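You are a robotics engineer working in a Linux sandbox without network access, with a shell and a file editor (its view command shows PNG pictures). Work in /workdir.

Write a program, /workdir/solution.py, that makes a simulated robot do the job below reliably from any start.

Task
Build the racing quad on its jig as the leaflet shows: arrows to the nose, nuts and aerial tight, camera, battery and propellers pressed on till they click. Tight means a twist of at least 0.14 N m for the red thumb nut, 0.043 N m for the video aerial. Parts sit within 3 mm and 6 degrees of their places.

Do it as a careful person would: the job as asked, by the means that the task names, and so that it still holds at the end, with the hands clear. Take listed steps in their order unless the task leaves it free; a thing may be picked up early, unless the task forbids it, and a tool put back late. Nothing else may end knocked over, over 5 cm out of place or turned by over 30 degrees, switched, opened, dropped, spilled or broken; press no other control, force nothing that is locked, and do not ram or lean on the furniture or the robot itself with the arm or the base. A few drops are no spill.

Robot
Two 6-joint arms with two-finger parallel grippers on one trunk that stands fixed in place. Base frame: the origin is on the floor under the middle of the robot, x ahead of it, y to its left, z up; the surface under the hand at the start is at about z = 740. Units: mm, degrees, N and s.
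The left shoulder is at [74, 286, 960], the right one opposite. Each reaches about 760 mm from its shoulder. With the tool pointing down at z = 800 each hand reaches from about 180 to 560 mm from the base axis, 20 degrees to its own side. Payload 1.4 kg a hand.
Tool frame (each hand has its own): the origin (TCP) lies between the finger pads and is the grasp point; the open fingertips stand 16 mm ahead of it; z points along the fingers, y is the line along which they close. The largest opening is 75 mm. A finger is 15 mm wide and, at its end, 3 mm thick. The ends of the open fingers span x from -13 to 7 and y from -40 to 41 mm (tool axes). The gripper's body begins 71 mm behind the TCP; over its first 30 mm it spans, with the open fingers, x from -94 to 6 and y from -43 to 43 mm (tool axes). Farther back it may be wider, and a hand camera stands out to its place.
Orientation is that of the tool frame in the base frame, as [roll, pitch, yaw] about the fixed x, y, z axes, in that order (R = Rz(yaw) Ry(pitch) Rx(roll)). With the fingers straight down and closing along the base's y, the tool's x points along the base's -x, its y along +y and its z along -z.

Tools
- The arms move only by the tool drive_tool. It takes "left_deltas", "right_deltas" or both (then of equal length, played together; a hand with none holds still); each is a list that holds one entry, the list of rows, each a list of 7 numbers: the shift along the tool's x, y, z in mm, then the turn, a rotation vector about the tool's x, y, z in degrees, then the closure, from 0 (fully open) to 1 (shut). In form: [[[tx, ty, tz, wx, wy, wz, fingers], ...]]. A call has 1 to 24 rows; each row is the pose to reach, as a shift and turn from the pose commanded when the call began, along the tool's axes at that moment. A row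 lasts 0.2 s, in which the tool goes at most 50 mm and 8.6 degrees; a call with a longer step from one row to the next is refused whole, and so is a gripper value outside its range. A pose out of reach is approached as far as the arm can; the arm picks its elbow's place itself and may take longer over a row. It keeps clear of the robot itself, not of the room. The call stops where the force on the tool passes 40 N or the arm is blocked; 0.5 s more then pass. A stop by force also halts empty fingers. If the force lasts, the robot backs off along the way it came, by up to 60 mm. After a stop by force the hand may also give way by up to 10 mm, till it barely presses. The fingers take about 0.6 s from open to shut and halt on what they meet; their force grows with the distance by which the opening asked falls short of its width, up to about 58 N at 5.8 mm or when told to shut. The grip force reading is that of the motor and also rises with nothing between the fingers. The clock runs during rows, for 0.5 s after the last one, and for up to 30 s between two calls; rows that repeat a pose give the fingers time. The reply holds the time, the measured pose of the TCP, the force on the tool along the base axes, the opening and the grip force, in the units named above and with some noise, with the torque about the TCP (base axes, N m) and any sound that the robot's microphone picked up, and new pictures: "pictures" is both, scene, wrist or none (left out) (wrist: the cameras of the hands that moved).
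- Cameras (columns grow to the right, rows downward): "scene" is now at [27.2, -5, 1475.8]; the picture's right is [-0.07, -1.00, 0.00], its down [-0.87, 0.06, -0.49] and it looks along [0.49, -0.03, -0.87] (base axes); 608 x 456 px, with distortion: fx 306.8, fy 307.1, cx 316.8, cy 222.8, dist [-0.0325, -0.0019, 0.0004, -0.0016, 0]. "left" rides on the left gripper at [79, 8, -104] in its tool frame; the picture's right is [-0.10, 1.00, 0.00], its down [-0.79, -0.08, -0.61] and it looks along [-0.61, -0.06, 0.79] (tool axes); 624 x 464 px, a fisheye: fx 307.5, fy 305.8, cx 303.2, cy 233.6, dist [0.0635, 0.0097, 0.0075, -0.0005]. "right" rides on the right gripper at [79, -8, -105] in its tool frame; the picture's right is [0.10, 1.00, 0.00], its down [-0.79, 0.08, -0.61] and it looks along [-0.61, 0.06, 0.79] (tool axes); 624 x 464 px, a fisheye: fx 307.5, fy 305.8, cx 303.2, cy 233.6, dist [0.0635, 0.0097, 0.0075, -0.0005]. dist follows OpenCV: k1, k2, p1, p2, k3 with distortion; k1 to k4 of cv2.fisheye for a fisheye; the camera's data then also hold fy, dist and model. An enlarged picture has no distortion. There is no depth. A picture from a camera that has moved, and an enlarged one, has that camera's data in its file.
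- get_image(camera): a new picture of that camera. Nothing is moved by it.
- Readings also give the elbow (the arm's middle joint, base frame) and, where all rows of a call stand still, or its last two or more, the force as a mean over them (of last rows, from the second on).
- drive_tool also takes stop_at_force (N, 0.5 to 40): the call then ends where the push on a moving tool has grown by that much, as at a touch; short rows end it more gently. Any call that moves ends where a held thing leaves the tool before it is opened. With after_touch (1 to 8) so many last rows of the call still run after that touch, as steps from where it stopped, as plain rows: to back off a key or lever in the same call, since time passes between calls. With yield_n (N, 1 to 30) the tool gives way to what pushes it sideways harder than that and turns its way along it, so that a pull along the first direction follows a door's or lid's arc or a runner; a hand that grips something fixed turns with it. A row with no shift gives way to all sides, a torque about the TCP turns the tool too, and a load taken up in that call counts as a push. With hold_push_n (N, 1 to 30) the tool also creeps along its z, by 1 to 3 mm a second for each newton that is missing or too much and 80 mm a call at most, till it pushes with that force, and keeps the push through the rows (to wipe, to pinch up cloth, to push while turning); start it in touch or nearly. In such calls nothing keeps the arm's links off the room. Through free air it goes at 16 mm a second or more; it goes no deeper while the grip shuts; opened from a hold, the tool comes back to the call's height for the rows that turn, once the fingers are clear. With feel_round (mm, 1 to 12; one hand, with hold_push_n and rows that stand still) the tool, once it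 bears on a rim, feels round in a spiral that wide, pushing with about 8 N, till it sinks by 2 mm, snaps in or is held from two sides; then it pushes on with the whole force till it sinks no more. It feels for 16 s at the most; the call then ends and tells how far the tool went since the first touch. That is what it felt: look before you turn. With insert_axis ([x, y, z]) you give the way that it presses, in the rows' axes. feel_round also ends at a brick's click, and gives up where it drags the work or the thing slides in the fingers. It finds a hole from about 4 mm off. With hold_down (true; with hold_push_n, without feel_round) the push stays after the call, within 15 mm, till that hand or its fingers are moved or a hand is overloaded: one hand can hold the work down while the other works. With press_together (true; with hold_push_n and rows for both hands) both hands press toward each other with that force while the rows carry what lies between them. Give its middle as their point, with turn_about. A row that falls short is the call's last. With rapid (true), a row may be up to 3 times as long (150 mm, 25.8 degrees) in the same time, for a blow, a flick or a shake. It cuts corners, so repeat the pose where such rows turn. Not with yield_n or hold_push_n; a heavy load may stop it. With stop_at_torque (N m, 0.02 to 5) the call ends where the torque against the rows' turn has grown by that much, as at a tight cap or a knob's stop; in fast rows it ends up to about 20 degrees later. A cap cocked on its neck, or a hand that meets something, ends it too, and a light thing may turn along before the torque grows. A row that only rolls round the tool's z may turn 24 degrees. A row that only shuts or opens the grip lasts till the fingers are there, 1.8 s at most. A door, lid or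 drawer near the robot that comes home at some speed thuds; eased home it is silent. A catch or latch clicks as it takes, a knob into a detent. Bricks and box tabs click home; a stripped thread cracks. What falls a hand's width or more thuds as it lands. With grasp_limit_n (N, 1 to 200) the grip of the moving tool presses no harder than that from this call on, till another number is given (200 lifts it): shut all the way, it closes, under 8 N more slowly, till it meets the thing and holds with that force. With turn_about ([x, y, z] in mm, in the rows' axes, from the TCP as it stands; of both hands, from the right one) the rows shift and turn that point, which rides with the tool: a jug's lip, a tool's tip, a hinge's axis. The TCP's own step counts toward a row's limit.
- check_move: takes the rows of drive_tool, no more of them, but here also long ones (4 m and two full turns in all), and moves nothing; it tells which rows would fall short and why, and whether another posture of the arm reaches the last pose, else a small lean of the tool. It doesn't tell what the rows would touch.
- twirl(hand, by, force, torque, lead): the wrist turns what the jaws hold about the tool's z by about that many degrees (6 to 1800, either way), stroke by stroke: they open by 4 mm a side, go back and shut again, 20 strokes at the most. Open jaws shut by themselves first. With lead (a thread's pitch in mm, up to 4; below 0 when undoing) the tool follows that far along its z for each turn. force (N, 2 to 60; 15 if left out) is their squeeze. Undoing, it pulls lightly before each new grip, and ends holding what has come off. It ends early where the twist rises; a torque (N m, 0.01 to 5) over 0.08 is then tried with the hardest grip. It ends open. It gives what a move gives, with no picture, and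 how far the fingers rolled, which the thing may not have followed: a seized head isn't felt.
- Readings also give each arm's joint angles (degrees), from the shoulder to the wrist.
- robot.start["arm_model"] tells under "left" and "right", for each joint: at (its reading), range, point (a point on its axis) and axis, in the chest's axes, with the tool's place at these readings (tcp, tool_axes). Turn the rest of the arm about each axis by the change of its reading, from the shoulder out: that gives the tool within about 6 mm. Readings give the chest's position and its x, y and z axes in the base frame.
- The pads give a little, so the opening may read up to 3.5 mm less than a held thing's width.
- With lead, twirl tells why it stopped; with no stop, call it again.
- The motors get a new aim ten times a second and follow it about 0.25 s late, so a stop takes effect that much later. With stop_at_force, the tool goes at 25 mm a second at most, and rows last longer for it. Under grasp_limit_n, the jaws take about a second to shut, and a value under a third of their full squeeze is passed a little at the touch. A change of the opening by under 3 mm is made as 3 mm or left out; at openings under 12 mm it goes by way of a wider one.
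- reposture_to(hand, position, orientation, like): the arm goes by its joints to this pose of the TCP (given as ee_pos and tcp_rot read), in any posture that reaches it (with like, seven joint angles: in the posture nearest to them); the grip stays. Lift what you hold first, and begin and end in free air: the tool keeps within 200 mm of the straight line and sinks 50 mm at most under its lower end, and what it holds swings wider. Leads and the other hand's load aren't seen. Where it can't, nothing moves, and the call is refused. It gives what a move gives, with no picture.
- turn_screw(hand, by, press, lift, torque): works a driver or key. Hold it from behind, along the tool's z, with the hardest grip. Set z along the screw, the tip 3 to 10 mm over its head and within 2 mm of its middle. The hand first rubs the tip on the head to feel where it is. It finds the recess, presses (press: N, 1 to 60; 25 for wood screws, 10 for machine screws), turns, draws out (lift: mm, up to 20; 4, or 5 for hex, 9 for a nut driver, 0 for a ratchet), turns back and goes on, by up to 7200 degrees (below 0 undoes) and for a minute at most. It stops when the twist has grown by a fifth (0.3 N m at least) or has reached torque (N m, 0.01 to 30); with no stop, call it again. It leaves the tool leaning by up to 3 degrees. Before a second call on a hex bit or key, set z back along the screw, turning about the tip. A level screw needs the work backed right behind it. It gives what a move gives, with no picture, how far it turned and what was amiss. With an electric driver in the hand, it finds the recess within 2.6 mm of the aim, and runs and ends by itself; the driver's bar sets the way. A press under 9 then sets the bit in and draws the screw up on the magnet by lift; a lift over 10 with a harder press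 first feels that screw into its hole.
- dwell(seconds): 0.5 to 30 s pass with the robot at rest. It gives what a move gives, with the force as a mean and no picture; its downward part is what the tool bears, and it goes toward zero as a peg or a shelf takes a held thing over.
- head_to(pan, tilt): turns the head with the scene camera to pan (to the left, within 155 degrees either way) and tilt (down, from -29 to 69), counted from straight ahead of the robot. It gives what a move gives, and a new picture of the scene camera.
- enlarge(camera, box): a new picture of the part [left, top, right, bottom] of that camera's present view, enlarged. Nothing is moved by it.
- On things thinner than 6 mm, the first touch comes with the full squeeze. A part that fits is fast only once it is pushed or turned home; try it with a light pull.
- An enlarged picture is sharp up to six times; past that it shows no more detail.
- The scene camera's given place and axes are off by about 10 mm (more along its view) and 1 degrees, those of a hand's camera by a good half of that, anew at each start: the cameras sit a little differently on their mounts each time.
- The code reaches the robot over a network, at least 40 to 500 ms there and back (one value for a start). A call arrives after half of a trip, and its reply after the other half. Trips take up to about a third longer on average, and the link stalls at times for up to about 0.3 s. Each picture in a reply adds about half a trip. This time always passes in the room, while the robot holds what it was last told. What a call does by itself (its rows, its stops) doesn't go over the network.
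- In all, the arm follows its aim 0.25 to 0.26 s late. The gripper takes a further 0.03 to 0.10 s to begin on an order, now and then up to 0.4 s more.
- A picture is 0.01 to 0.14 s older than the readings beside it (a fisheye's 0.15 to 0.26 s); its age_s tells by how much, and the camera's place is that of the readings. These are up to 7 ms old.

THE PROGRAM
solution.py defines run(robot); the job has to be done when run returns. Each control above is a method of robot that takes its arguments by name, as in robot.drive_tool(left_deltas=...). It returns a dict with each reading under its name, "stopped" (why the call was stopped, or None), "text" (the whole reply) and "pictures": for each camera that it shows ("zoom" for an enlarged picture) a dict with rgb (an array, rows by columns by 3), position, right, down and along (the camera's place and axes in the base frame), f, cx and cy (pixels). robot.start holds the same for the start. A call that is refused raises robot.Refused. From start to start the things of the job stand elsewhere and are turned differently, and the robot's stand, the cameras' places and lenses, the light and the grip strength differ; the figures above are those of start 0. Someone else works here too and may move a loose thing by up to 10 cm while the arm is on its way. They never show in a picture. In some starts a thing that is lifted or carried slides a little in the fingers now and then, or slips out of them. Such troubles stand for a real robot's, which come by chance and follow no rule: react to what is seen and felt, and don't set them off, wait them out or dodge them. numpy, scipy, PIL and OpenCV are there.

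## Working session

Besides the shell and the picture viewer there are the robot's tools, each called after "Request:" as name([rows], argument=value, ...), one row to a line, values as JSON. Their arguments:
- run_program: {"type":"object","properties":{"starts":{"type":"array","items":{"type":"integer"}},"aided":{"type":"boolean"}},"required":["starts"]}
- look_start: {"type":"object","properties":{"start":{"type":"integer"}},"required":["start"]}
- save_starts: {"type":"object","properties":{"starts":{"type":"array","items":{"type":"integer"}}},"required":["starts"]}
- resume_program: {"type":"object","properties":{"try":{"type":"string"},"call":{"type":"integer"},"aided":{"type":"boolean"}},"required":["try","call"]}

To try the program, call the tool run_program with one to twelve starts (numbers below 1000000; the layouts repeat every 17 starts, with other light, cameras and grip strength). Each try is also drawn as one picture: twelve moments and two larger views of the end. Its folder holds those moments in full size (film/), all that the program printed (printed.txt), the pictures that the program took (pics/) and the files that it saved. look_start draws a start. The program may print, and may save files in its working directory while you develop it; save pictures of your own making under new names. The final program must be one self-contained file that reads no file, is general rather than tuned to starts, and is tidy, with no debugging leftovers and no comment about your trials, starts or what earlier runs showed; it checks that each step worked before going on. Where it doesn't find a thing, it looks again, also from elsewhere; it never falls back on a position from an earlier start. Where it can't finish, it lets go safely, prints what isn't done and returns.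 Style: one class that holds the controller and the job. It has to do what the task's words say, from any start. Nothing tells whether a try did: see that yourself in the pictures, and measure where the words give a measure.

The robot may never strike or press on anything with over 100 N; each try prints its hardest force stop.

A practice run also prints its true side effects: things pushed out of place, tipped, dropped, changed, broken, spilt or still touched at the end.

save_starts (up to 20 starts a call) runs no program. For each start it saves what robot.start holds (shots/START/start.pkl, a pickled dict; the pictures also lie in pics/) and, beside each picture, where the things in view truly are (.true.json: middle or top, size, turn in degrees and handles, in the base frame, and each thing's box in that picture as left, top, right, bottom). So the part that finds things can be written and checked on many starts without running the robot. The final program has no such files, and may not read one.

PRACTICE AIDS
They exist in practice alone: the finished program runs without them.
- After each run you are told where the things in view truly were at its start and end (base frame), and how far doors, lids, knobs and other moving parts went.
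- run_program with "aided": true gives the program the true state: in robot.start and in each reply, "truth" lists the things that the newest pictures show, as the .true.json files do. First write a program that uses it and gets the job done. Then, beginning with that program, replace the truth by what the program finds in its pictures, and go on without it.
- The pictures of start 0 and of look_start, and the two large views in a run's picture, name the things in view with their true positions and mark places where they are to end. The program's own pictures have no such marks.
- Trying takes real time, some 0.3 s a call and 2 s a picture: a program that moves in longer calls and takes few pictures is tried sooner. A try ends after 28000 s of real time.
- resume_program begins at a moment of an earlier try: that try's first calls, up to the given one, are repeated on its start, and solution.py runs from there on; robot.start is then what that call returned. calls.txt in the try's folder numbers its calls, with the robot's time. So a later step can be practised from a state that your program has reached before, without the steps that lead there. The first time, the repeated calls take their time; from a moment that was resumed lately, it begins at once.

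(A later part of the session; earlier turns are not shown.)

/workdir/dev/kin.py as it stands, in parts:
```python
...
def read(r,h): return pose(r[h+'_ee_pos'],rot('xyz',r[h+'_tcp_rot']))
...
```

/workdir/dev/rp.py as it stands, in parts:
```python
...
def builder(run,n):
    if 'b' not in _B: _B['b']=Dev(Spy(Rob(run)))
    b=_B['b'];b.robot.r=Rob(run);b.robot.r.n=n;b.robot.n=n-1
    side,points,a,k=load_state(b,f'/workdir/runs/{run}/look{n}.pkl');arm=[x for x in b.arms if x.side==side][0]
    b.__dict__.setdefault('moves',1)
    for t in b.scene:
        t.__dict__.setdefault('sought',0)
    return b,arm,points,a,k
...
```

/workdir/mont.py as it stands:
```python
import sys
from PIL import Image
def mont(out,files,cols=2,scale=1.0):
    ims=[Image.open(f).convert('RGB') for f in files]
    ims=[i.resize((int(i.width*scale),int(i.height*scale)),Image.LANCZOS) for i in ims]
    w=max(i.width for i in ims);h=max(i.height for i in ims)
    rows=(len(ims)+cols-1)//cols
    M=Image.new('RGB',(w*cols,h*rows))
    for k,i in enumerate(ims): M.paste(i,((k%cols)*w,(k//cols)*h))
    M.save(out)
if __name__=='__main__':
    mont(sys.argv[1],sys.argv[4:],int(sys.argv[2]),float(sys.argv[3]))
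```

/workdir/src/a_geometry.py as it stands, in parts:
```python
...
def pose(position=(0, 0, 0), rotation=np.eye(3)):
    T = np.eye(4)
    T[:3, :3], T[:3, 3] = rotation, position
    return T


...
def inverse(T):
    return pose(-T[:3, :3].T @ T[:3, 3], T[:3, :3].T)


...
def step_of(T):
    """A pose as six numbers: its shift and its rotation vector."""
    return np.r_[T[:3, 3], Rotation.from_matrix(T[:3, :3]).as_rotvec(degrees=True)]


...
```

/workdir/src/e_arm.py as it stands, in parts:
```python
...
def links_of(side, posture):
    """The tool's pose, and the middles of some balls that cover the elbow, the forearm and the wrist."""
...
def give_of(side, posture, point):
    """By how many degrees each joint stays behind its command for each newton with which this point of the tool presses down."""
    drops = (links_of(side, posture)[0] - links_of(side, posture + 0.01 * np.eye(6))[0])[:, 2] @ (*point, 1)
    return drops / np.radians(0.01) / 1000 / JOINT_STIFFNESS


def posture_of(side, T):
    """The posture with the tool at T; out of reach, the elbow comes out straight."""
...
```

```bash
cd /workdir; cat src/e_arm.py; for d in runs/03[0-5]*; do awk -v d=$d '/ pick /{p=$2" "$3; pit=$0; sub(/.*pitch /,"",pit); split(pit,a," ")} /PRESS/{f=$2; getline; s=($0~/blocked/)?"B":"-"; c=($0~/snap/)?"C":"-"; printf "%s:%s%s%s(%s) ", substr(p,1,2), f, s, c, a[1]} END{print d}' $d/log.txt; done
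```

```text
# ---------------------------------------------------------------- an arm's joints and their errors
# A posture is (bearing, shoulder, elbow, wrist, side lean, roll); these functions take stacks of them too.

SIDES = {"left": 1, "right": -1}
UPPER_ARM, FOREARM, FOREARM_KINK = 264.0, np.hypot(245, 60), np.arctan2(60, 245)
WRIST_IN_TOOL = np.array([-44.0, 0, -166.3])
LOWEST = np.array([-120, -40, 27, -84, -75, -114.0])
HIGHEST = np.array([120, 100, 155, 84, 75, 114.0])
JOINT_STIFFNESS = np.radians([80, 80, 80, 10, 10, 10.0])  # N m for each degree
DOWN = np.diag([-1.0, 1, -1])


def shoulder_of(side):
    return np.array([60.0, 300.0 * SIDES[side], 960.0])


def level_axes(bearing):
    """The level directions away from the shoulder and across that."""
    out = np.stack([np.cos(bearing), np.sin(bearing), 0 * bearing], -1)
    return out, np.cross(UP, out)


def links_of(side, posture):
    """The tool's pose, and the middles of some balls that cover the elbow, the forearm and the wrist."""
    bearing, shoulder, elbow, wrist, lean, roll = np.radians(np.moveaxis(posture, -1, 0))[..., None]
    out, across = level_axes(bearing[..., 0])
    elbow_at = shoulder_of(side) + 20 * out + UPPER_ARM * (np.sin(shoulder) * out + np.cos(shoulder) * UP)
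    slope = shoulder + elbow - FOREARM_KINK
    wrist_at = elbow_at + FOREARM * (np.sin(slope) * out + np.cos(slope) * UP)
    pitch = np.pi - shoulder - elbow - wrist
    down, ahead = np.sin(pitch) * out - np.cos(pitch) * UP, np.cos(pitch) * out + np.sin(pitch) * UP
    beside = np.cos(lean) * across - np.sin(lean) * down
    T = np.zeros((*bearing.shape[:-1], 4, 4))
    T[..., :3, :3] = np.stack([-np.cos(roll) * ahead - np.sin(roll) * beside, np.cos(roll) * beside - np.sin(roll) * ahead,
                               np.cos(lean) * down + np.sin(lean) * across], -1)
    T[..., :3, 3], T[..., 3, 3] = wrist_at + 74 * down - T[..., :3, :3] @ WRIST_IN_TOOL, 1
    return T, np.stack([elbow_at, (elbow_at + wrist_at) / 2, wrist_at, wrist_at + 74 * down + 50 * ahead], -2)


def give_of(side, posture, point):
    """By how many degrees each joint stays behind its command for each newton with which this point of the tool presses down."""
    drops = (links_of(side, posture)[0] - links_of(side, posture + 0.01 * np.eye(6))[0])[:, 2] @ (*point, 1)
    return drops / np.radians(0.01) / 1000 / JOINT_STIFFNESS


def posture_of(side, T):
    """The posture with the tool at T; out of reach, the elbow comes out straight."""
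    R = T[..., :3, :3]
    point = T[..., :3, 3] + R @ WRIST_IN_TOOL - shoulder_of(side)
    bearing = np.arctan2(point[..., 1], point[..., 0])
    out, across = level_axes(bearing)
    pitch = np.arctan2(dot(R[..., 2], out), -R[..., 2, 2])
    ahead = out * np.cos(pitch)[..., None] + UP * np.sin(pitch)[..., None]
    far, high = norm(point[..., :2]) - 20 - 74 * np.sin(pitch), point[..., 2] + 74 * np.cos(pitch)
    bend = np.arccos(np.clip((far ** 2 + high ** 2 - UPPER_ARM ** 2 - FOREARM ** 2) / (2 * UPPER_ARM * FOREARM), -1, 1))
    shoulder = np.arctan2(far, high) - np.arctan2(FOREARM * np.sin(bend), UPPER_ARM + FOREARM * np.cos(bend))
    elbow = bend + FOREARM_KINK
    return np.degrees(np.stack([bearing, shoulder, elbow, np.pi - pitch - shoulder - elbow,
                                np.arcsin(np.clip(dot(R[..., 2], across), -1, 1)),
                                np.arctan2(-dot(R[..., 1], ahead), -dot(R[..., 0], ahead))], -1))


# The errors of an arm's readings, with their likely sizes: where the arm stands, the joints' zeros,
# their sag under the arm's weight, their play near the last look, and the hand's seat on the wrist.
STAND, ZEROS, SAG, PLAY, SEAT = (slice(6 * k, 6 * k + 6) for k in range(5))
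ERROR_SIZES = np.array([8, 8, 4, 0.3, 0.3, 1, 1.5, 1.5, 1.5, 1.5, 1.5, 1.5, 0.2, 1, 1, 1, 1, 0.3,
                        0.2, 0.15, 0.15, 0.2, 0.25, 0.3, 0.5, 0.5, 0.5, 0.4, 0.4, 0.3])


def likeness_of_postures(a, b):
    return 0.85 * np.exp(-norm(a - b) / 40)


def joint_errors(arm, errors, posture):
    bearing, shoulder, elbow, wrist, lean, roll = np.radians(np.moveaxis(posture, -1, 0))
    forearm = np.sin(shoulder + elbow - FOREARM_KINK)
    loads = np.stack([bearing, np.sin(shoulder) + 0.6 * forearm - 1, forearm - 1, np.sin(shoulder + elbow + wrist),
                      np.sin(lean), np.sin(roll)], -1)
    near = np.minimum(likeness_of_postures(posture, arm.last_look) / 0.85, 1)[..., None]
    return errors[ZEROS] + errors[SAG] * loads + errors[PLAY] * near


def stand_error(arm, errors):
    return pose(shoulder_of(arm.side)) @ pose_of(errors[STAND]) @ pose(-shoulder_of(arm.side))


def true_tool(arm, read, errors):
    posture = posture_of(arm.side, read)
    return stand_error(arm, errors) @ links_of(arm.side, posture + joint_errors(arm, errors, posture))[0] @ pose_of(errors[SEAT])


def true_camera(arm, read, errors):
    return true_tool(arm, read, errors) @ arm.mount


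def posture_for(arm, T):
    """The posture to command so that the tool truly gets to T."""
    posture = posture_of(arm.side, inverse(stand_error(arm, arm.errors)) @ T @ inverse(pose_of(arm.errors[SEAT])))
    return posture - joint_errors(arm, arm.errors, posture - joint_errors(arm, arm.errors, posture))


def command_for(arm, T):
    return links_of(arm.side, posture_for(arm, T))[0]


def expect_camera(arm, read):
    """Carries what is known of the errors over to a new look; gives the camera's likely pose and spread."""
    posture = posture_of(arm.side, read)
    kept = np.ones(len(ERROR_SIZES))
    kept[PLAY] = likeness_of_postures(posture, arm.last_look)
    arm.errors, arm.last_look = arm.errors * kept, posture
    arm.doubt = arm.doubt * np.outer(kept, kept) + np.diag((1 - kept ** 2) * ERROR_SIZES ** 2)
    T = true_camera(arm, read, arm.errors)
    nudged = arm.errors + 0.01 * np.eye(len(ERROR_SIZES))
    arm.effects = np.array([step_of(inverse(T) @ true_camera(arm, read, e)) for e in nudged]).T / 0.01
    return T, arm.effects @ arm.doubt @ arm.effects.T + spread_of(0.05, 0.05, 0.02, 0.02)


def learn_errors(arm, view):
    """Takes the fitted pose of the camera into the arm's errors."""
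    gain = arm.doubt @ arm.effects.T @ np.linalg.inv(view.spread)
    arm.errors = arm.errors + gain @ step_of(inverse(view.prior) @ view.T)
    arm.doubt = arm.doubt - gain @ (view.spread - view.doubt) @ gain.T
runs/030_start23
runs/031_start23
gr:18--(12) gr:26-C(12) pu:18--(12) pu:26-C(12) ba:18-C(0) pu:18--(0) pu:26-C(0) gr:18--(32) gr:26--(32) gr:33-C(32) runs/032_start23
pu:22-C(0) pu:22--(-12) pu:30-C(-12) gr:22--(32) gr:30-C(32) ba:22-C(12) runs/033_start24
pu:22--(0) pu:30--(0) pu:37--(0) ba:22--(-12) ba:30--(-12) ba:37--(-12) runs/033_start25
ca:22-C(0) gr:22--(0) gr:30--(0) gr:37B-(0) pu:22--(0) pu:30--(0) pu:37--(0) gr:22--(22) gr:30--(22) gr:37B-(22) runs/033_start26
ca:22-C(40) gr:22--(0) gr:30--(0) gr:37--(0) gr:22--(12) gr:30--(12) gr:37--(12) gr:22--(0) gr:22--(0) gr:22--(22) gr:22--(22) gr:22--(22) gr:22--(22) pu:22--(32) pu:30-C(32) gr:22--(12) gr:22--(12) gr:22--(12) gr:22--(22) gr:30-C(22) pu:22--(-12) pu:30-C(-12) gr:22--(46) gr:30B-(46) gr:37B-(46) ba:22-C(22) runs/033_start27
ca:22-C(-12) pu:22--(32) pu:30-C(32) gr:22--(0) gr:30-C(0) pu:22-C(0) gr:22--(40) gr:30BC(40) ba:22-C(22) runs/034_start17
ca:22-C(32) pu:22--(32) pu:30-C(32) pu:22-C(0) gr:22--(22) gr:30-C(22) gr:22--(40) gr:22-C(46) ba:22-C(22) runs/034_start18
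runs/034_start28
ca:22-C(12) pu:22-C(0) gr:22-C(22) pu:22--(-12) pu:30-C(-12) gr:22--(0) gr:30-C(0) ba:22-C(0) runs/034_start29
ca:22-C(0) pu:22--(32) pu:30-C(32) gr:22--(46) gr:30B-(46) gr:37B-(46) gr:22--(0) gr:30--(0) gr:37--(0) gr:22-C(0) pu:22--(0) pu:30-C(0) gr:22--(40) gr:30B-(40) gr:37BC(40) ba:22--(21) ba:30--(21) ba:37--(21) ba:22-C(22) runs/035_start30
ca:22-C(0) pu:22--(32) pu:30-C(32) gr:22--(12) gr:30-C(12) gr:22-C(12) pu:22--(0) pu:30-C(0) ba:22-C(12) runs/035_start31
ca:22-C(-12) pu:22--(12) pu:30-C(12) gr:22--(22) gr:30BC(22) pu:22--(0) pu:30-C(0) gr:22-C(0) ba:22-C(0) runs/035_start32
ca:22-C(12) runs/035_start36
```

```bash
cd /workdir; cat dev/rp.py; cat dev/t33.py; grep -h -A30 "pick aerial.*final" runs/03[0-5]*/log.txt | grep -E "pick aerial| at |ON|TROUBLE" | cut -c1-120 | head -120
```

```text
# replay of saved looks
import sys,os,glob
os.environ['OMP_NUM_THREADS']='1';os.environ['OPENBLAS_NUM_THREADS']='1'
for _f in sorted(glob.glob('/workdir/src/*.py'))+['/workdir/dev/hook.py']: exec(compile(open(_f).read(),_f,'exec'))
def LOG(*a): print(' '.join(' '.join(map(str,a)).split()))
def picture(run,n):
    C=[l.split() for l in open(f'/workdir/runs/{run}/calls.txt')];k=sum(c[3].startswith('enlarge') and int(c[0])>n for c in C if c[0].isdigit())
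    f=sorted(glob.glob(f'/workdir/runs/{run}/pics/*_zoom.json'),key=lambda s:int(s.split('/')[-1].split('_')[0]))[-1-k][:-5];p=json.load(open(f+'.json'));p={k:np.array(v) if isinstance(v,list) else v for k,v in p.items()};p['rgb']=cv2.imread(f+'.png')[...,::-1].copy();return p
class Rob:
    Refused=KeyError
    def __init__(s,run): s.run=run;s.start=pickle.load(open(f'/workdir/runs/{run}/start.pkl','rb'))
    def enlarge(s,**k): return dict(pictures=dict(zoom=picture(s.run,s.n)))
_B={}
def builder(run,n):
    if 'b' not in _B: _B['b']=Dev(Spy(Rob(run)))
    b=_B['b'];b.robot.r=Rob(run);b.robot.r.n=n;b.robot.n=n-1
    side,points,a,k=load_state(b,f'/workdir/runs/{run}/look{n}.pkl');arm=[x for x in b.arms if x.side==side][0]
    b.__dict__.setdefault('moves',1)
    for t in b.scene:
        t.__dict__.setdefault('sought',0)
    return b,arm,points,a,k
def looks(run): return sorted(int(f.split('look')[-1][:-4]) for f in glob.glob(f'/workdir/runs/{run}/look*.pkl'))
def replay(run,n):
    b,arm,points,a,k=builder(run,n)
    try: v=b.look(arm,points,*a,**k)
    except Trouble as e: print('TROUBLE',e);v=None
    return b,arm,v
def resid(view,things,scene,sc=2):
    im=cv2.resize((np.clip(view.rgb/255,0,1)**.6*255).astype('u1'),None,fx=sc,fy=sc,interpolation=cv2.INTER_CUBIC)
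    for t in things:
        s=visible_edges(view,t,scene,500)
        if len(s.points)<4: continue
        find_edges(s,5);m=misses(s)[0];uv=(pixels(view,carry(t.T,s.points))+.5)*sc-.5
        for p,n,d,k in zip(uv,s.normal,m,s.match):
            q=p+n*d*sc*6
            if k>.25: cv2.line(im,tuple((p*16).astype(int)),tuple((q*16).astype(int)),(0,255,0),1,cv2.LINE_AA,4)
            cv2.circle(im,tuple((p*16).astype(int)),20,(255,255,0) if k>.25 else (255,0,255),-1,cv2.LINE_AA,4)
    return im
os.chdir('/workdir/v')
if __name__=='__main__':
    for n in map(int,sys.argv[2:]) if sys.argv[2:] else looks(sys.argv[1]): replay(sys.argv[1],n)
# offline: chain of plans from a saved state
exec(open('/workdir/dev/rp.py').read().split('if __name__')[0])
run,k=sys.argv[1:3]
b=Dev(Spy(Rob(run)));load_state(b,f'/workdir/runs/{run}/state{k}.pkl')
for t in b.scene:
    if t.loose: settle(t,raised(t.T,max(0,TABLE_Z-carry(t.T,t.form.corners)[:,2].min())),t.spread)
seats=[s for s in next(st for st in b.steps if any(s.part is None for s in st)) if s.part is None]
P = lambda T: round(np.degrees(np.arctan2(-T[2, 0], -T[2, 2])))
for i in range(5):
    t0=time.time()
    try: m=b.plan(seats)
    except Trouble as e: print(e);break
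    if m.grasp is None: print('drag',m.shift);settle(m.part,shifted(m.part.T,m.shift),m.part.spread);continue
    print(m.part.name,m.arm.side,'%.1f'%m.cost,m.final,'rough' if m.grasp.rough else '',m.grasp.T[:3,3],P(m.start@m.grasp.T),P(m.goal@m.grasp.T),'tilt',round(tilt_of(m.start)),round(tilt_of(m.goal)),m.goal[:3,3],'%.0fs'%(time.time()-t0),flush=True)
    if m.final: break
    settle(m.part,m.goal,m.part.spread)
 pick aerial left cost 15.1 final w 17.8 at [-8.  0. 67.] pitch 46 46 open 33.8 33.8 stroke 150.0 from [ 527. -127.  746
 at [ 2.2 -0.8  1.1 -0.2 -0.7 -0.3]
 ON
 at [ 2.  -0.7  1.2 -0.1 -0.7 -0.1]
 pick aerial right cost 3.2 final w 17.8 at [ 6. -0. 69.] pitch 32 32 open 33.8 33.8 stroke 135.0 from [ 512. -293.  746
TROUBLE the aerial slipped in the fingers
 pick aerial left cost 0.1 final w 17.8 at [-3.  0. 68.] pitch 0 0 open 33.8 33.8 stroke 150.0 from [305. 216. 740.] to 
 at [-0.3  0.   2.9 -0.2 -0.   0. ]
 ON
 at [-0.3  0.   2.9 -0.2 -0.   0.1]
 pick aerial left cost 0.2 final w 17.8 at [-3.  0. 68.] pitch 0 0 open 33.8 33.8 stroke 150.0 from [403.  68. 780.] to 
 ON
 at [ 0.6 -0.5 -0.4 -0.3  0.3  0.4]
 pick aerial left cost 0.2 final w 17.8 at [-3.  0. 68.] pitch 0 0 open 33.8 33.8 stroke 150.0 from [403.  68. 776.] to 
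 ON
 at [ 0.1 -0.4 -2.  -0.4  0.6  0.1]
 pick aerial left cost 0.2 final w 17.8 at [-3.  0. 68.] pitch 0 0 open 33.8 33.8 stroke 150.0 from [403.  68. 775.] to 
 ON
 at [ 0.2 -0.3 -2.  -0.6  0.2  0.5]
 pick aerial left cost 0.2 final w 17.8 at [-3.  0. 68.] pitch 0 0 open 33.8 33.8 stroke 150.0 from [403.  68. 775.] to 
 ON
 at [ 0.3 -0.4 -1.9 -0.7 -0.1 -0.3]
 pick aerial left cost 0.2 final w 17.8 at [-3.  0. 68.] pitch 0 0 open 33.8 33.8 stroke 150.0 from [403.  68. 775.] to 
 ON
 at [ 0.4 -0.3 -1.7 -0.3  0.2  0.7]
 pick purple propeller left cost 0.1 final w 14 at [-2.  0. 18.] pitch 0 0 open 30.0 30.0 stroke 0.0 from [278. 387. 740
 pick aerial right cost 19.6 final w 17.8 at [-8.  0. 67.] pitch 46 46 open 33.8 33.8 stroke 75.0 from [ 565. -176.  746
TROUBLE the aerial slipped in the fingers
 pick aerial left cost 21.3 stop w 17.8 at [11.  0. 64.] pitch 29 -58 open 26.8 33.8 stroke 0.0 from [522. 312. 746.] to
 pick aerial left cost 0.0 final w 17.8 at [-3.  0. 68.] pitch 0 0 open 33.8 33.8 stroke 150.0 from [291. 203. 740.] to 
 at [-0.7 -1.3  6.6 -0.2  0.7 -0.1]
 at [-0.8 -0.8  6.4 -0.3  0.7 -0.1]
 at [-1.3 -0.1  6.6 -0.3  0.8 -0.1]
 at [ 0.2  0.4  6.6 -0.4  0.6 -0. ]
 at [ 0.1 -0.1  6.7 -0.4  0.6 -0.1]
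 pick aerial left cost 0.0 final w 17.8 at [ 3. -0. 68.] pitch 0 0 open 33.8 33.8 stroke 150.0 from [288. 201. 740.] to 
TROUBLE the aerial could not be lined up
 pick aerial left cost 0.3 final w 17.8 at [-4.  0. 69.] pitch 12 12 open 33.8 33.8 stroke 150.0 from [291. 203. 740.] t
 at [ 0.9 -0.5  6.8 -0.  -0.   0. ]
 at [-0.1 -1.3  6.9 -0.2 -0.1 -0.1]
 at [ 0.7  1.1  6.9 -0.1 -0.2  0.1]
 at [-0.4  0.5  7.  -0.1 -0.   0.1]
 pick aerial left cost 0.3 final w 17.8 at [ 4. -0. 69.] pitch 12 12 open 33.8 33.8 stroke 150.0 from [292. 205. 740.] t
 at [ 0.6 -0.2  6.   0.3 -0.1  0. ]
 ON
 at [ 0.6  0.1  6.2  0.3 -0.1 -0.1]
 at [ 0.3  0.5  5.8  0.4  0.1 -0.1]
 pick aerial right cost 7.2 final w 17.8 at [-6.  0. 69.] pitch 56 32 open 33.8 33.8 stroke 105.0 from [ 501. -238.  749
 at [ 0.5 -2.5  0.8 -0.6  0.8 -0.1]
 ON
 at [ 1.7 -2.4 -6.1 -0.5  0.4 -0.1]
 pick aerial left cost 1.6 final w 17.8 at [ 4. -0. 69.] pitch 12 12 open 33.8 33.8 stroke 135.0 from [338.  28. 740.] t
TROUBLE the aerial slipped in the fingers
 pick aerial right cost 36.6 stop w 17.8 at [11. -0. 53.] pitch -18 25 open 29.8 24.3 stroke 0.0 from [493. -40. 794.] t
 pick aerial left cost 1.5 final w 17.8 at [-4.  0. 69.] pitch 12 12 open 33.8 33.8 stroke 135.0 from [337. 101. 740.] t
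 at [-1.4  0.3  4.3  0.1  0.2  0.2]
 ON
 at [-1.3  0.3  4.2  0.1  0.1  0.2]
 pick aerial left cost 2.6 final w 17.8 at [-5.  0. 69.] pitch 22 22 open 33.8 33.8 stroke 135.0 from [519.  94. 781.] t
 ON
 at [-0.5  0.2  1.5 -0.4 -0.   0.1]
 pick aerial left cost 2.6 final w 17.8 at [-5.  0. 69.] pitch 22 22 open 33.8 33.8 stroke 135.0 from [519.  94. 779.] t
 ON
 at [-0.2  0.3  1.  -0.5  0.6  0.6]
 pick aerial left cost 2.6 final w 17.8 at [-5.  0. 69.] pitch 22 22 open 33.8 33.8 stroke 135.0 from [519.  94. 778.] t
 ON
 at [-0.7  0.1  1.9 -0.3  0.1  0.5]
 pick aerial right cost 13.2 final w 17.8 at [-7.  0. 68.] pitch 40 40 open 33.8 33.8 stroke 90.0 from [ 607. -270.  746
 at [ 0.3 -0.7  8.3 -0.8 -0.5  0.2]
 at [ 5.3 -3.   9.9 -1.4 -1.   0.4]
 at [-0.4 -0.3  3.1 -0.7 -0.5  0.4]
 ON
 at [ 0.6 -0.4  3.   0.  -0.4 -0.3]
 pick aerial left cost 0.9 final w 17.8 at [-4.  0. 69.] pitch 12 12 open 33.8 33.8 stroke 135.0 from [345. -55. 740.] t
 at [-1.3  0.5  3.7  0.2  0.6 -0.1]
 ON
 pick aerial right cost 10.1 final w 17.8 at [-8.  0. 67.] pitch 46 46 open 33.8 33.8 stroke 105.0 from [ 531. -202.  74
 at [ 2.5 -0.   1.6 -0.4 -1.8  0.1]
 ON
 at [ 3.6 -0.2  1.1  0.3 -1.3 -0.2]
 pick aerial right cost 11.3 final w 17.8 at [ 8. -0. 67.] pitch 46 46 open 33.8 33.8 stroke 120.0 from [ 598. -271.  74
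 at [-2.1  0.   8.7  0.8  0.   0.3]
 at [ 0.2 -1.1  7.1 -0.1  0.1  0.2]
 at [-2.9  3.1  8.6  0.9  0.2  0.4]
 pick aerial right cost 2.7 final w 17.8 at [-5.  0. 69.] pitch 22 22 open 29.8 33.8 stroke 135.0 from [ 559. -389.  746
 at [ 0.1 -1.7  8.2 -0.2  0.1 -0.6]
 at [ 1.3 -1.8  9.1 -0.2 -0.1  0. ]
 pick aerial left cost 0.2 final w 17.8 at [ 3. -0. 68.] pitch 0 0 open 33.8 33.8 stroke 150.0 from [310.  54. 740.] to 
 at [-1.1  1.2  1.8  0.5 -0.1 -0.8]
 ON
 at [-1.   1.2  1.8  0.7 -0.  -0.2]
 pick aerial right cost 19.6 final w 17.8 at [ 8. -0. 67.] pitch 46 46 open 33.8 33.8 stroke 75.0 from [ 562. -167.  746
 at [-5.9  2.4  9.2  0.4  1.   0.8]
 at [-5.   0.3  2.7  0.2  6.2  0.7]
 at [  1.5 -12.    3.5  -2.2   2.8   0.8]
TROUBLE the aerial has slid too far in the fingers
 pick aerial left cost 0.3 final w 17.8 at [ 4. -0. 69.] pitch 12 12 open 33.8 33.8 stroke 150.0 from [292.  15. 740.] t
TROUBLE the hand's camera did not find its bearings
 pick aerial left cost 0.3 final w 17.8 at [-4.  0. 69.] pitch 12 12 open 33.8 33.8 stroke 150.0 from [291.  20. 740.] t
TROUBLE the hand's camera did not find its bearings
 pick aerial left cost 1.0 final w 17.8 at [ 5. -0. 69.] pitch 22 22 open 33.8 33.8 stroke 150.0 from [291.  21. 740.] t
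TROUBLE the hand's camera did not find its bearings
 pick aerial left cost 1.0 final w 17.8 at [-5.  0. 69.] pitch 22 22 open 33.8 33.8 stroke 150.0 from [293.  21. 740.] t
TROUBLE the aerial could not be lined up
 pick aerial left cost 1.3 final w 17.8 at [-3.  0. 68.] pitch 0 0 open 33.8 33.8 stroke 150.0 from [293.  21. 740.] to 
TROUBLE the aerial could not be lined up
 pick aerial left cost 1.3 final w 17.8 at [ 3. -0. 68.] pitch 0 0 open 33.8 33.8 stroke 150.0 from [291.  17. 740.] to 
TROUBLE the aerial could not be lined up
 pick aerial left cost 2.1 final w 17.8 at [ 6. -0. 69.] pitch 32 32 open 33.8 33.8 stroke 150.0 from [290.  19. 740.] t
TROUBLE the hand's camera did not find its bearings
 pick aerial left cost 2.1 final w 17.8 at [-6.  0. 69.] pitch 32 32 open 33.8 33.8 stroke 150.0 from [293.  17. 740.] t
 at [ 0.6 -0.9 -0.9 -0.5 -1.   0.5]
 ON
TROUBLE the hand's camera did not find its bearings
 pick aerial left cost 2.3 final w 17.8 at [ 4. -0. 69.] pitch 12 12 open 33.8 33.8 stroke 150.0 from [293.  21. 740.] t
TROUBLE the hand's camera did not find its bearings
 pick aerial left cost 2.3 final w 17.8 at [-4.  0. 69.] pitch 12 12 open 33.8 33.8 stroke 150.0 from [291.  18. 740.] t
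TROUBLE the hand's camera did not find its bearings
 pick aerial left cost 3.0 final w 17.8 at [ 5. -0. 69.] pitch 22 22 open 33.8 33.8 stroke 150.0 from [293.  21. 740.] t
TROUBLE the aerial could not be lined up
```

```bash
cd /workdir; cat > dev/t50.py <<'E'
exec(open('/workdir/dev/rp.py').read().split('if __name__')[0])
for run,n in (('035_start30',895),('035_start30',1068),('035_start32',843)):
    b,arm,points,a,k=builder(run,n)
    p=posture_of(arm.side,pose(arm.read[:3,3],arm.aim[:3,:3]));g=give_of(arm.side,p,arm.grip[:3,3])
    T0=links_of(arm.side,p)[0]
    print(run,n,'posture',p,'give*10',g*10)
    for F in (10,30):
        T=links_of(arm.side,p+F*g)[0];print('  ',F,(T-T0)[:3,3],step_of(T@inverse(T0))[3:])
E
python dev/t50.py; grep -n -A14 "blocked" runs/034_start17/log.txt | cut -c1-170 | head -60; grep -n "blocked" runs/035_start30/calls.txt | head -3 | cut -c1-600
```

```text
035_start30 895 posture [-36.8  23.3 133.  -21.1  13.1  15.8] give*10 [ 0.   2.9  2.1  8.2 -1.1 -0.1]
   10 [-46.1  30.5 -44.9] [ 7.3 11.1 -0.8]
   30 [-150.9  101.   -94.6] [21.5 33.7 -1.7]
035_start30 1068 posture [-38.9  61.6  58.7  17.2   9.   11.3] give*10 [ 0.   4.4  2.7  7.8 -0.8 -0.1]
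   10 [-47.2  35.3 -74.1] [ 8.9 12.  -0.5]
   30 [-161.3  121.9 -171.4] [26.4 36.1 -1. ]
035_start32 843 posture [-25.9  59.1  55.   41.4  -4.8 -24.5] give*10 [ 0.   3.9  2.3  4.1 -0.1  0.3]
   10 [-37.2  17.4 -49.9] [4.3 9.4 0.2]
   30 [-122.5   57.5 -124.8] [13.1 28.2  0.7]
1135:  801 drive l n17  [554.1 -76.3 809.7] F [-5.  4.  4.] o 12.2 g 39.6 stopped in row 12 (left hand): the arm was blocked; the commanded pose is now the measured one h
1136-  802 drive l n1  [551.9 -74.8 808.8] F [-2.  1.  1.] o 30.2 g 0.1  stops so far: 1
1137-  803 drive l n4  [545.  -69.1 819.9] F [ 0. -0. -0.] o 30.2 g 0.2  stops so far: 1
1138-  804 LOOK f680 0.7s tip [-0.1  0.4 -1.5 -0.   0.1  0.2] topl62 grar12 grpr20 nu40 sl85
1139- seated True [0. 0. 0. 0. 0. 0.]
1140-MOVE 24 done 19 call 804
1141- pick battery left cost 17.3 stop w 31 at [ 1. -0. 28.] pitch -12 -12 open 47.0 47.0 stroke 0.0 from [583. 232. 740.] to [324. -51. 740.]
1142-  805 drive l n22  [574.8 225.1 819. ] F [ 6. -0. -1.] o 47.2 g 0.0  the left forearm leant on something, up to 4 N stops so far: 1
1143-  806 drive l n10  [575.3 226.5 803.3] F [ 1. -1.  1.] o 47.2 g 0.1  the left forearm leant on something, up to 6 N stops so far: 1
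1144-   miss [-5.5 -2.9 -7.8] [ 2.1  2.5 -0.8] r527
1145-  807 LOOK f515 0.1s tip [-0.1 -0.9  0.2 -0.   0.1 -0. ] ba73
1146:  808 drive l n15  [577.1 219.7 805.2] F [-5.  0. -0.] o 47.2 g 0.0 stopped in row 3 (left hand): the arm was blocked; the commanded pose is now the measured one the
1147:TROUBLE the left arm was stopped: stopped in row 3 (left hand): the arm was blocked; the commanded pose is now the measured one
1148-  809 drive l n5  [575.1 220.8 845.8] F [ 2. -0. -0.] o 47.2 g 0.1  stops so far: 2
1149-  810 drive l n16  [ 297.5  340.6 1126.5] F [ 0. -1.  1.] o 47.2 g 0.1  stops so far: 2
1150-SURVEY 820 gone []
1151-FOUND 820  n 23 0s
1152-MOVE 25 done 19 call 820
1153- pick battery left cost 18.6 stop w 59.8 at [-0. -5. 29.] pitch 22 22 open 75.0 66.3 stroke 0.0 from [583. 232. 740.] to [324. -51. 740.]
1154-  821 drive l n14  [575.3 222.  835.2] F [-4.  1. -1.] o 74.9 g 0.1  stops so far: 2
1155-  822 drive l n10  [577.1 221.6 813.4] F [ 1. -1.  1.] o 74.9 g 0.1  stops so far: 2
1156-   miss [ 1.6 -0.5  2. ] [-0.1 -0.8 -0. ] r522
1157-  823 LOOK f356 0.1s tip [ 0.1 -0.8  0.1  0.1 -0.  -0.1] ji86 pupr0 ba80
1158-  824 drive l n15  [577.  222.5 772.4] F [ 0.  0. -0.] o 74.9 g 0.1  stops so far: 2
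1159-   miss [ 1.3 -0.8  1.1] [-0.1 -0.7 -0. ] r522
1160-  825 LOOK f712 0.2s tip [ 0.5 -0.4  0.2  0.  -0.1  0. ] ba67
1161-  826 drive l n17  [574.4 222.4 770.5] F [-1. -0.  1.] o 74.9 g 0.1  stops so far: 2
```

```bash
cd /workdir; ls runs/035_start32 | grep -v -E "^(ov|look|state|prep|sp)"; ls runs/035_start32/film; cat dev/t42.py; tail -5 runs/035_start32/printed.txt; cd runs/035_start32;  python ../../mont.py /tmp/m.jpg 3 0.8 ov839.jpg ov841.jpg ov843.jpg ov846.jpg ov849.jpg ov824.jpg
```

```text
calls.txt
film
film.png
log.txt
pics
printed.txt
solution.py
start.pkl
00_0s.png
01_48s.png
02_140s.png
03_238s.png
04_371s.png
05_580s.png
06_896s.png
07_1113s.png
08_1370s.png
09_1685s.png
10_2269s.png
11_2450s.png
exec(open('/workdir/dev/rp.py').read().split('if __name__')[0])
LOG=lambda *a:None
run=sys.argv[1];lo,hi=map(int,sys.argv[2:4])
picks=[];n=0
for l in open(f'/workdir/runs/{run}/log.txt'):
    w=l.split()
    if w and w[0].isdigit(): n=int(w[0])
    if l.startswith(' pick'): picks.append((n,l[6:].split(' cost')[0]))
for n in looks(run):
    if not lo<=n<=hi: continue
    b,arm,v=replay(run,n); o=[]
    if v is None or not v.placed: continue
    others=[t for t in b.scene if t is not arm.held]
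    for k,s in enumerate(b.steps[1]):
        if s.part is None or s.part.sought<40: o.append(' '*14); continue
        f=seek(v,s.part,others,spread_of(0.3,0.3,0.3,3),8)
        o.append(f'{wrap(yaw_of(f.T)-yaw_of(b.jig.T)-yaw_of(s.T)):5.1f} s{f.score*100:2.0f} n{f.sought:3d}' if f.score>0.45 else '     ?        ')
    if ''.join(o).strip(): print(n,'|'.join(o),'pl %.1f'%wrap(yaw_of(b.steps[0][0].part.T)-yaw_of(b.jig.T)),[p for m,p in picks if m<n][-1],flush=True)
Looking again: the purple arm does not lie as expected.
Looking again: the purple arm was not grasped.
The quad is built.
```

View /tmp/m.jpg

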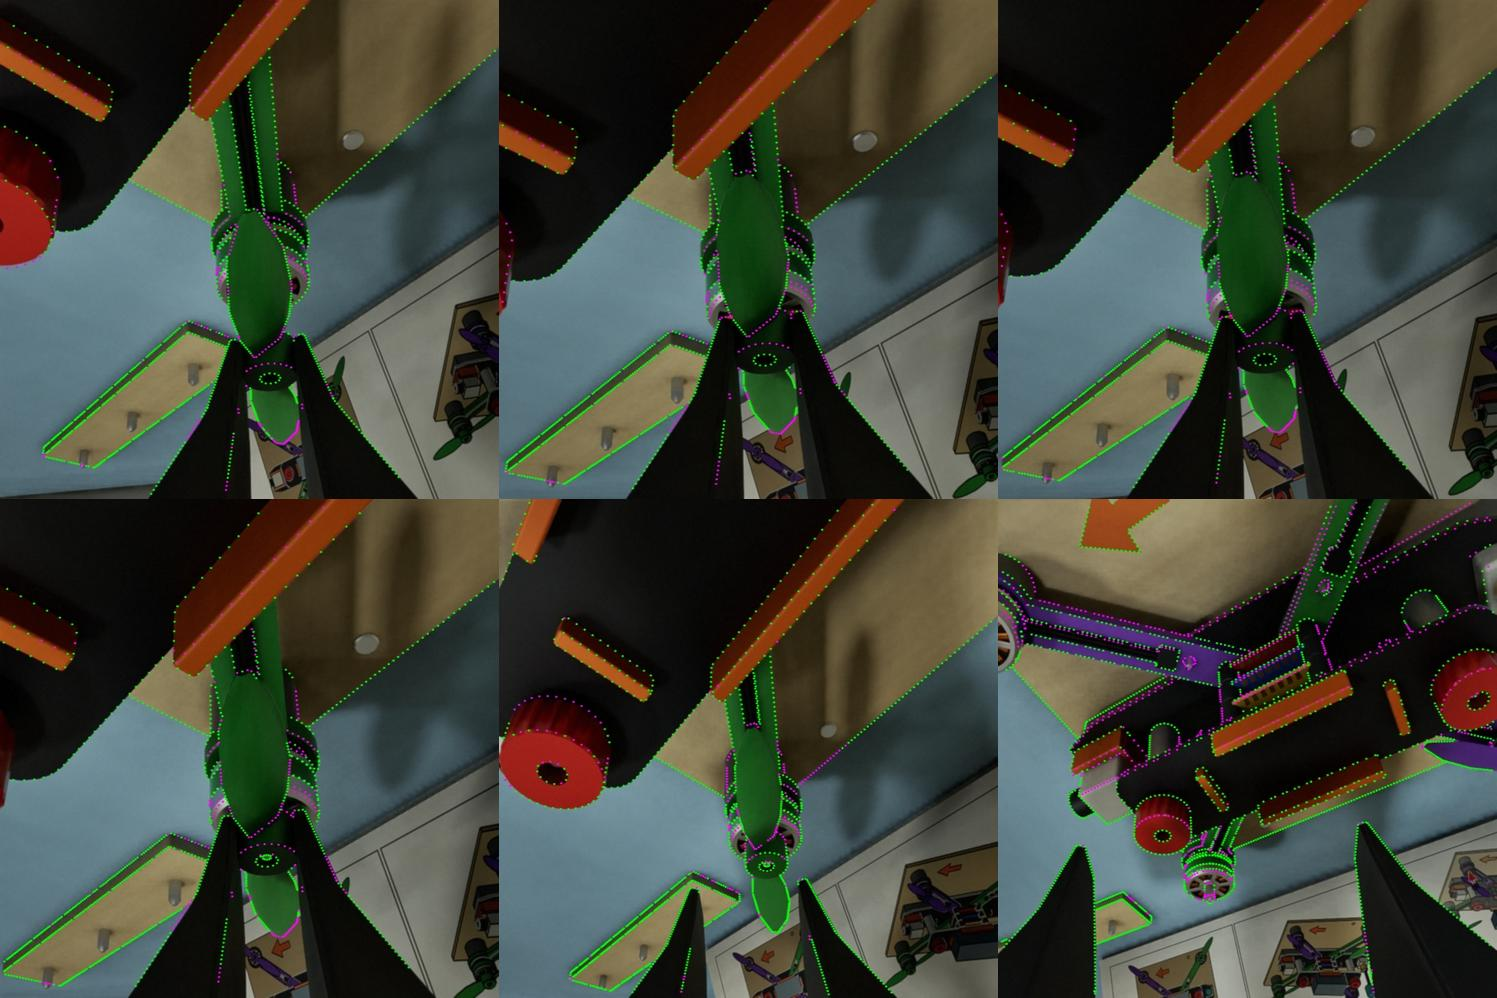

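```bash
cd /workdir; (python dev/t42.py 035_start32 790 990 > /tmp/a.txt 2>&1 &) ; python dev/t42.py 035_start31 800 1000; sleep 5; cat /tmp/a.txt
```

```text
813               |  1.8 s63 n277|              |               pl -0.1 purple propeller right
815               |  1.7 s66 n230|              |               pl -0.1 purple propeller right
817               |  0.2 s50 n159|              |               pl -0.1 purple propeller right
819               | -0.6 s55 n135|              |               pl -0.1 purple propeller right
822               | -0.5 s55 n126|              |               pl -0.1 purple propeller right
825               | -0.3 s64 n177|              |               pl -0.1 purple propeller right
827               |              | -2.4 s71 n300| -2.8 s65 n300 pl -0.3 purple propeller right
842               | -0.3 s72 n218| -2.5 s55 n108| -3.2 s69 n300 pl -0.4 green propeller left
844               | -0.0 s75 n190| -3.6 s50 n145| -3.1 s71 n300 pl -0.4 green propeller left
846               | -0.0 s75 n196| -2.3 s58 n140| -3.2 s67 n300 pl -0.3 green propeller left
849               |  0.3 s73 n195| -2.4 s55 n152| -3.1 s70 n300 pl -0.4 green propeller left
851               |  0.0 s77 n208| -1.3 s47 n144| -3.1 s71 n300 pl 0.7 green propeller left
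853               | -0.0 s75 n209|     ?        | -3.2 s71 n300 pl 0.6 green propeller left
857               | -0.3 s72 n300| -1.0 s52 n178| -3.2 s74 n300 pl 0.4 green propeller left
868               | -0.6 s58 n 98| -0.4 s46 n 83|               pl 0.7 green propeller left
870               | -0.7 s60 n 82| -0.5 s50 n 86|               pl 0.7 green propeller left
876  -0.2 s73 n300| -0.4 s85 n 55| -1.2 s64 n154| -3.0 s83 n233 pl 0.1 green propeller left
887  -0.2 s69 n232|              |              |               pl -0.1 green propeller right
889  -0.1 s73 n199|              |              |               pl -0.1 green propeller right
891   0.7 s62 n184|              |              |               pl -0.1 green propeller right
893   2.2 s70 n186|              |              |               pl -0.1 green propeller right
895   2.3 s73 n196|              |              |               pl -0.1 green propeller right
897   2.2 s69 n190|              |              |               pl -0.1 green propeller right
899   1.4 s51 n191|              |              |               pl -0.1 green propeller right
903   1.8 s67 n203|              |              |               pl -0.4 green propeller right
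921               |              | -1.1 s56 n242| -3.2 s74 n300 pl -0.5 purple propeller left
933   1.6 s70 n243|              | -1.2 s60 n268| -2.8 s68 n 93 pl -0.2 purple propeller right
935   2.3 s70 n256|              | -1.3 s57 n242| -1.5 s68 n120 pl 0.3 purple propeller right
937   2.2 s70 n254|              | -1.0 s61 n200|  0.3 s65 n108 pl 0.2 purple propeller right
940   2.0 s70 n239|              | -1.3 s64 n153| -0.2 s67 n107 pl 0.2 purple propeller right
943   2.0 s72 n300|              | -1.6 s79 n164| -0.2 s68 n147 pl 0.2 purple propeller right
959               |              | -1.0 s72 n300|  0.5 s74 n115 pl -0.2 battery left
977   1.0 s69 n 65| -0.5 s61 n300| -1.0 s57 n287| -0.4 s80 n 80 pl -0.1 battery right
979   0.8 s67 n 64| -0.5 s62 n241| -1.1 s58 n300| -0.7 s72 n 78 pl -0.1 battery right
981   1.4 s57 n 68| -0.6 s62 n242| -1.2 s61 n300| -0.9 s70 n 82 pl -0.1 battery right
985   1.5 s61 n155| -0.3 s62 n300| -1.2 s62 n300| -0.5 s81 n188 pl -0.0 battery right
797               | -0.3 s67 n300| -2.5 s75 n177|               pl -0.8 aerial left
799  -0.5 s74 n300| -0.1 s64 n300| -2.8 s89 n211|  0.2 s71 n162 pl -0.1 aerial left
810               | -0.3 s82 n184|              |               pl 0.3 purple propeller left
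812               | -0.3 s83 n239|              |               pl 0.3 purple propeller left
814               |  0.1 s75 n183|              |               pl 0.3 purple propeller left
816               |  0.0 s81 n207|              |               pl 0.3 purple propeller left
819               |  0.4 s78 n200|              |               pl 0.3 purple propeller left
822               |  0.4 s78 n202|              |               pl -0.2 purple propeller left
824  -0.6 s68 n300|              |     ?        |  0.0 s68 n300 pl -0.7 purple propeller left
837  -0.4 s77 n216|              |              |               pl 0.3 green propeller left
839  -0.5 s80 n278|              |              |               pl 0.3 green propeller left
841  -0.1 s72 n173|              |              |               pl 0.3 green propeller left
843   0.6 s71 n180|              |              |               pl 0.3 green propeller left
846   0.8 s68 n167|              |              |               pl 0.3 green propeller left
849   1.7 s78 n187|              |              |               pl 0.3 green propeller left
851   2.2 s82 n 62|              | -2.4 s67 n300| -0.2 s63 n300 pl 0.1 green propeller left
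864               |              |              | -0.2 s76 n184 pl 0.2 purple propeller left
866               |              |              | -0.2 s80 n230 pl 0.3 purple propeller left
868               |              |              | -0.4 s68 n231 pl 0.2 purple propeller left
870               |              |              |  0.2 s68 n226 pl 0.1 purple propeller left
873               |              |              |  0.1 s72 n205 pl 0.2 purple propeller left
876               |              |              | -0.1 s69 n207 pl -0.1 purple propeller left
912               |  1.0 s70 n139| -2.7 s67 n300|               pl -0.3 green propeller left
929               |  0.7 s63 n165| -3.1 s62 n 86| -0.2 s62 n295 pl -0.7 green propeller left
931               |  0.7 s63 n188| -2.9 s57 n117| -0.2 s69 n212 pl -0.6 green propeller left
933               |  0.8 s61 n183| -1.7 s56 n118| -0.2 s61 n249 pl -0.5 green propeller left
935               |  0.9 s61 n175| -1.3 s54 n116| -0.2 s62 n232 pl -0.6 green propeller left
938               |  0.6 s58 n250| -1.3 s57 n147| -0.1 s64 n244 pl -0.6 green propeller left
941               |              | -0.9 s70 n300|  0.2 s60 n300 pl 0.3 battery left
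951   1.8 s65 n123|  0.5 s50 n300| -1.2 s58 n300| -1.2 s61 n 75 pl -0.2 battery left
953   1.8 s62 n123|  0.5 s54 n300| -1.2 s59 n300| -1.3 s61 n 80 pl -0.3 battery left
955   1.7 s76 n129|  0.4 s50 n300| -1.3 s50 n256| -1.6 s58 n 84 pl -0.3 battery left
957   1.7 s71 n126|  0.6 s50 n296| -0.7 s49 n255| -1.2 s51 n 90 pl -0.1 battery left
961   2.4 s62 n232|  0.5 s55 n300| -1.2 s69 n300|  0.4 s55 n146 pl 0.1 battery left
```

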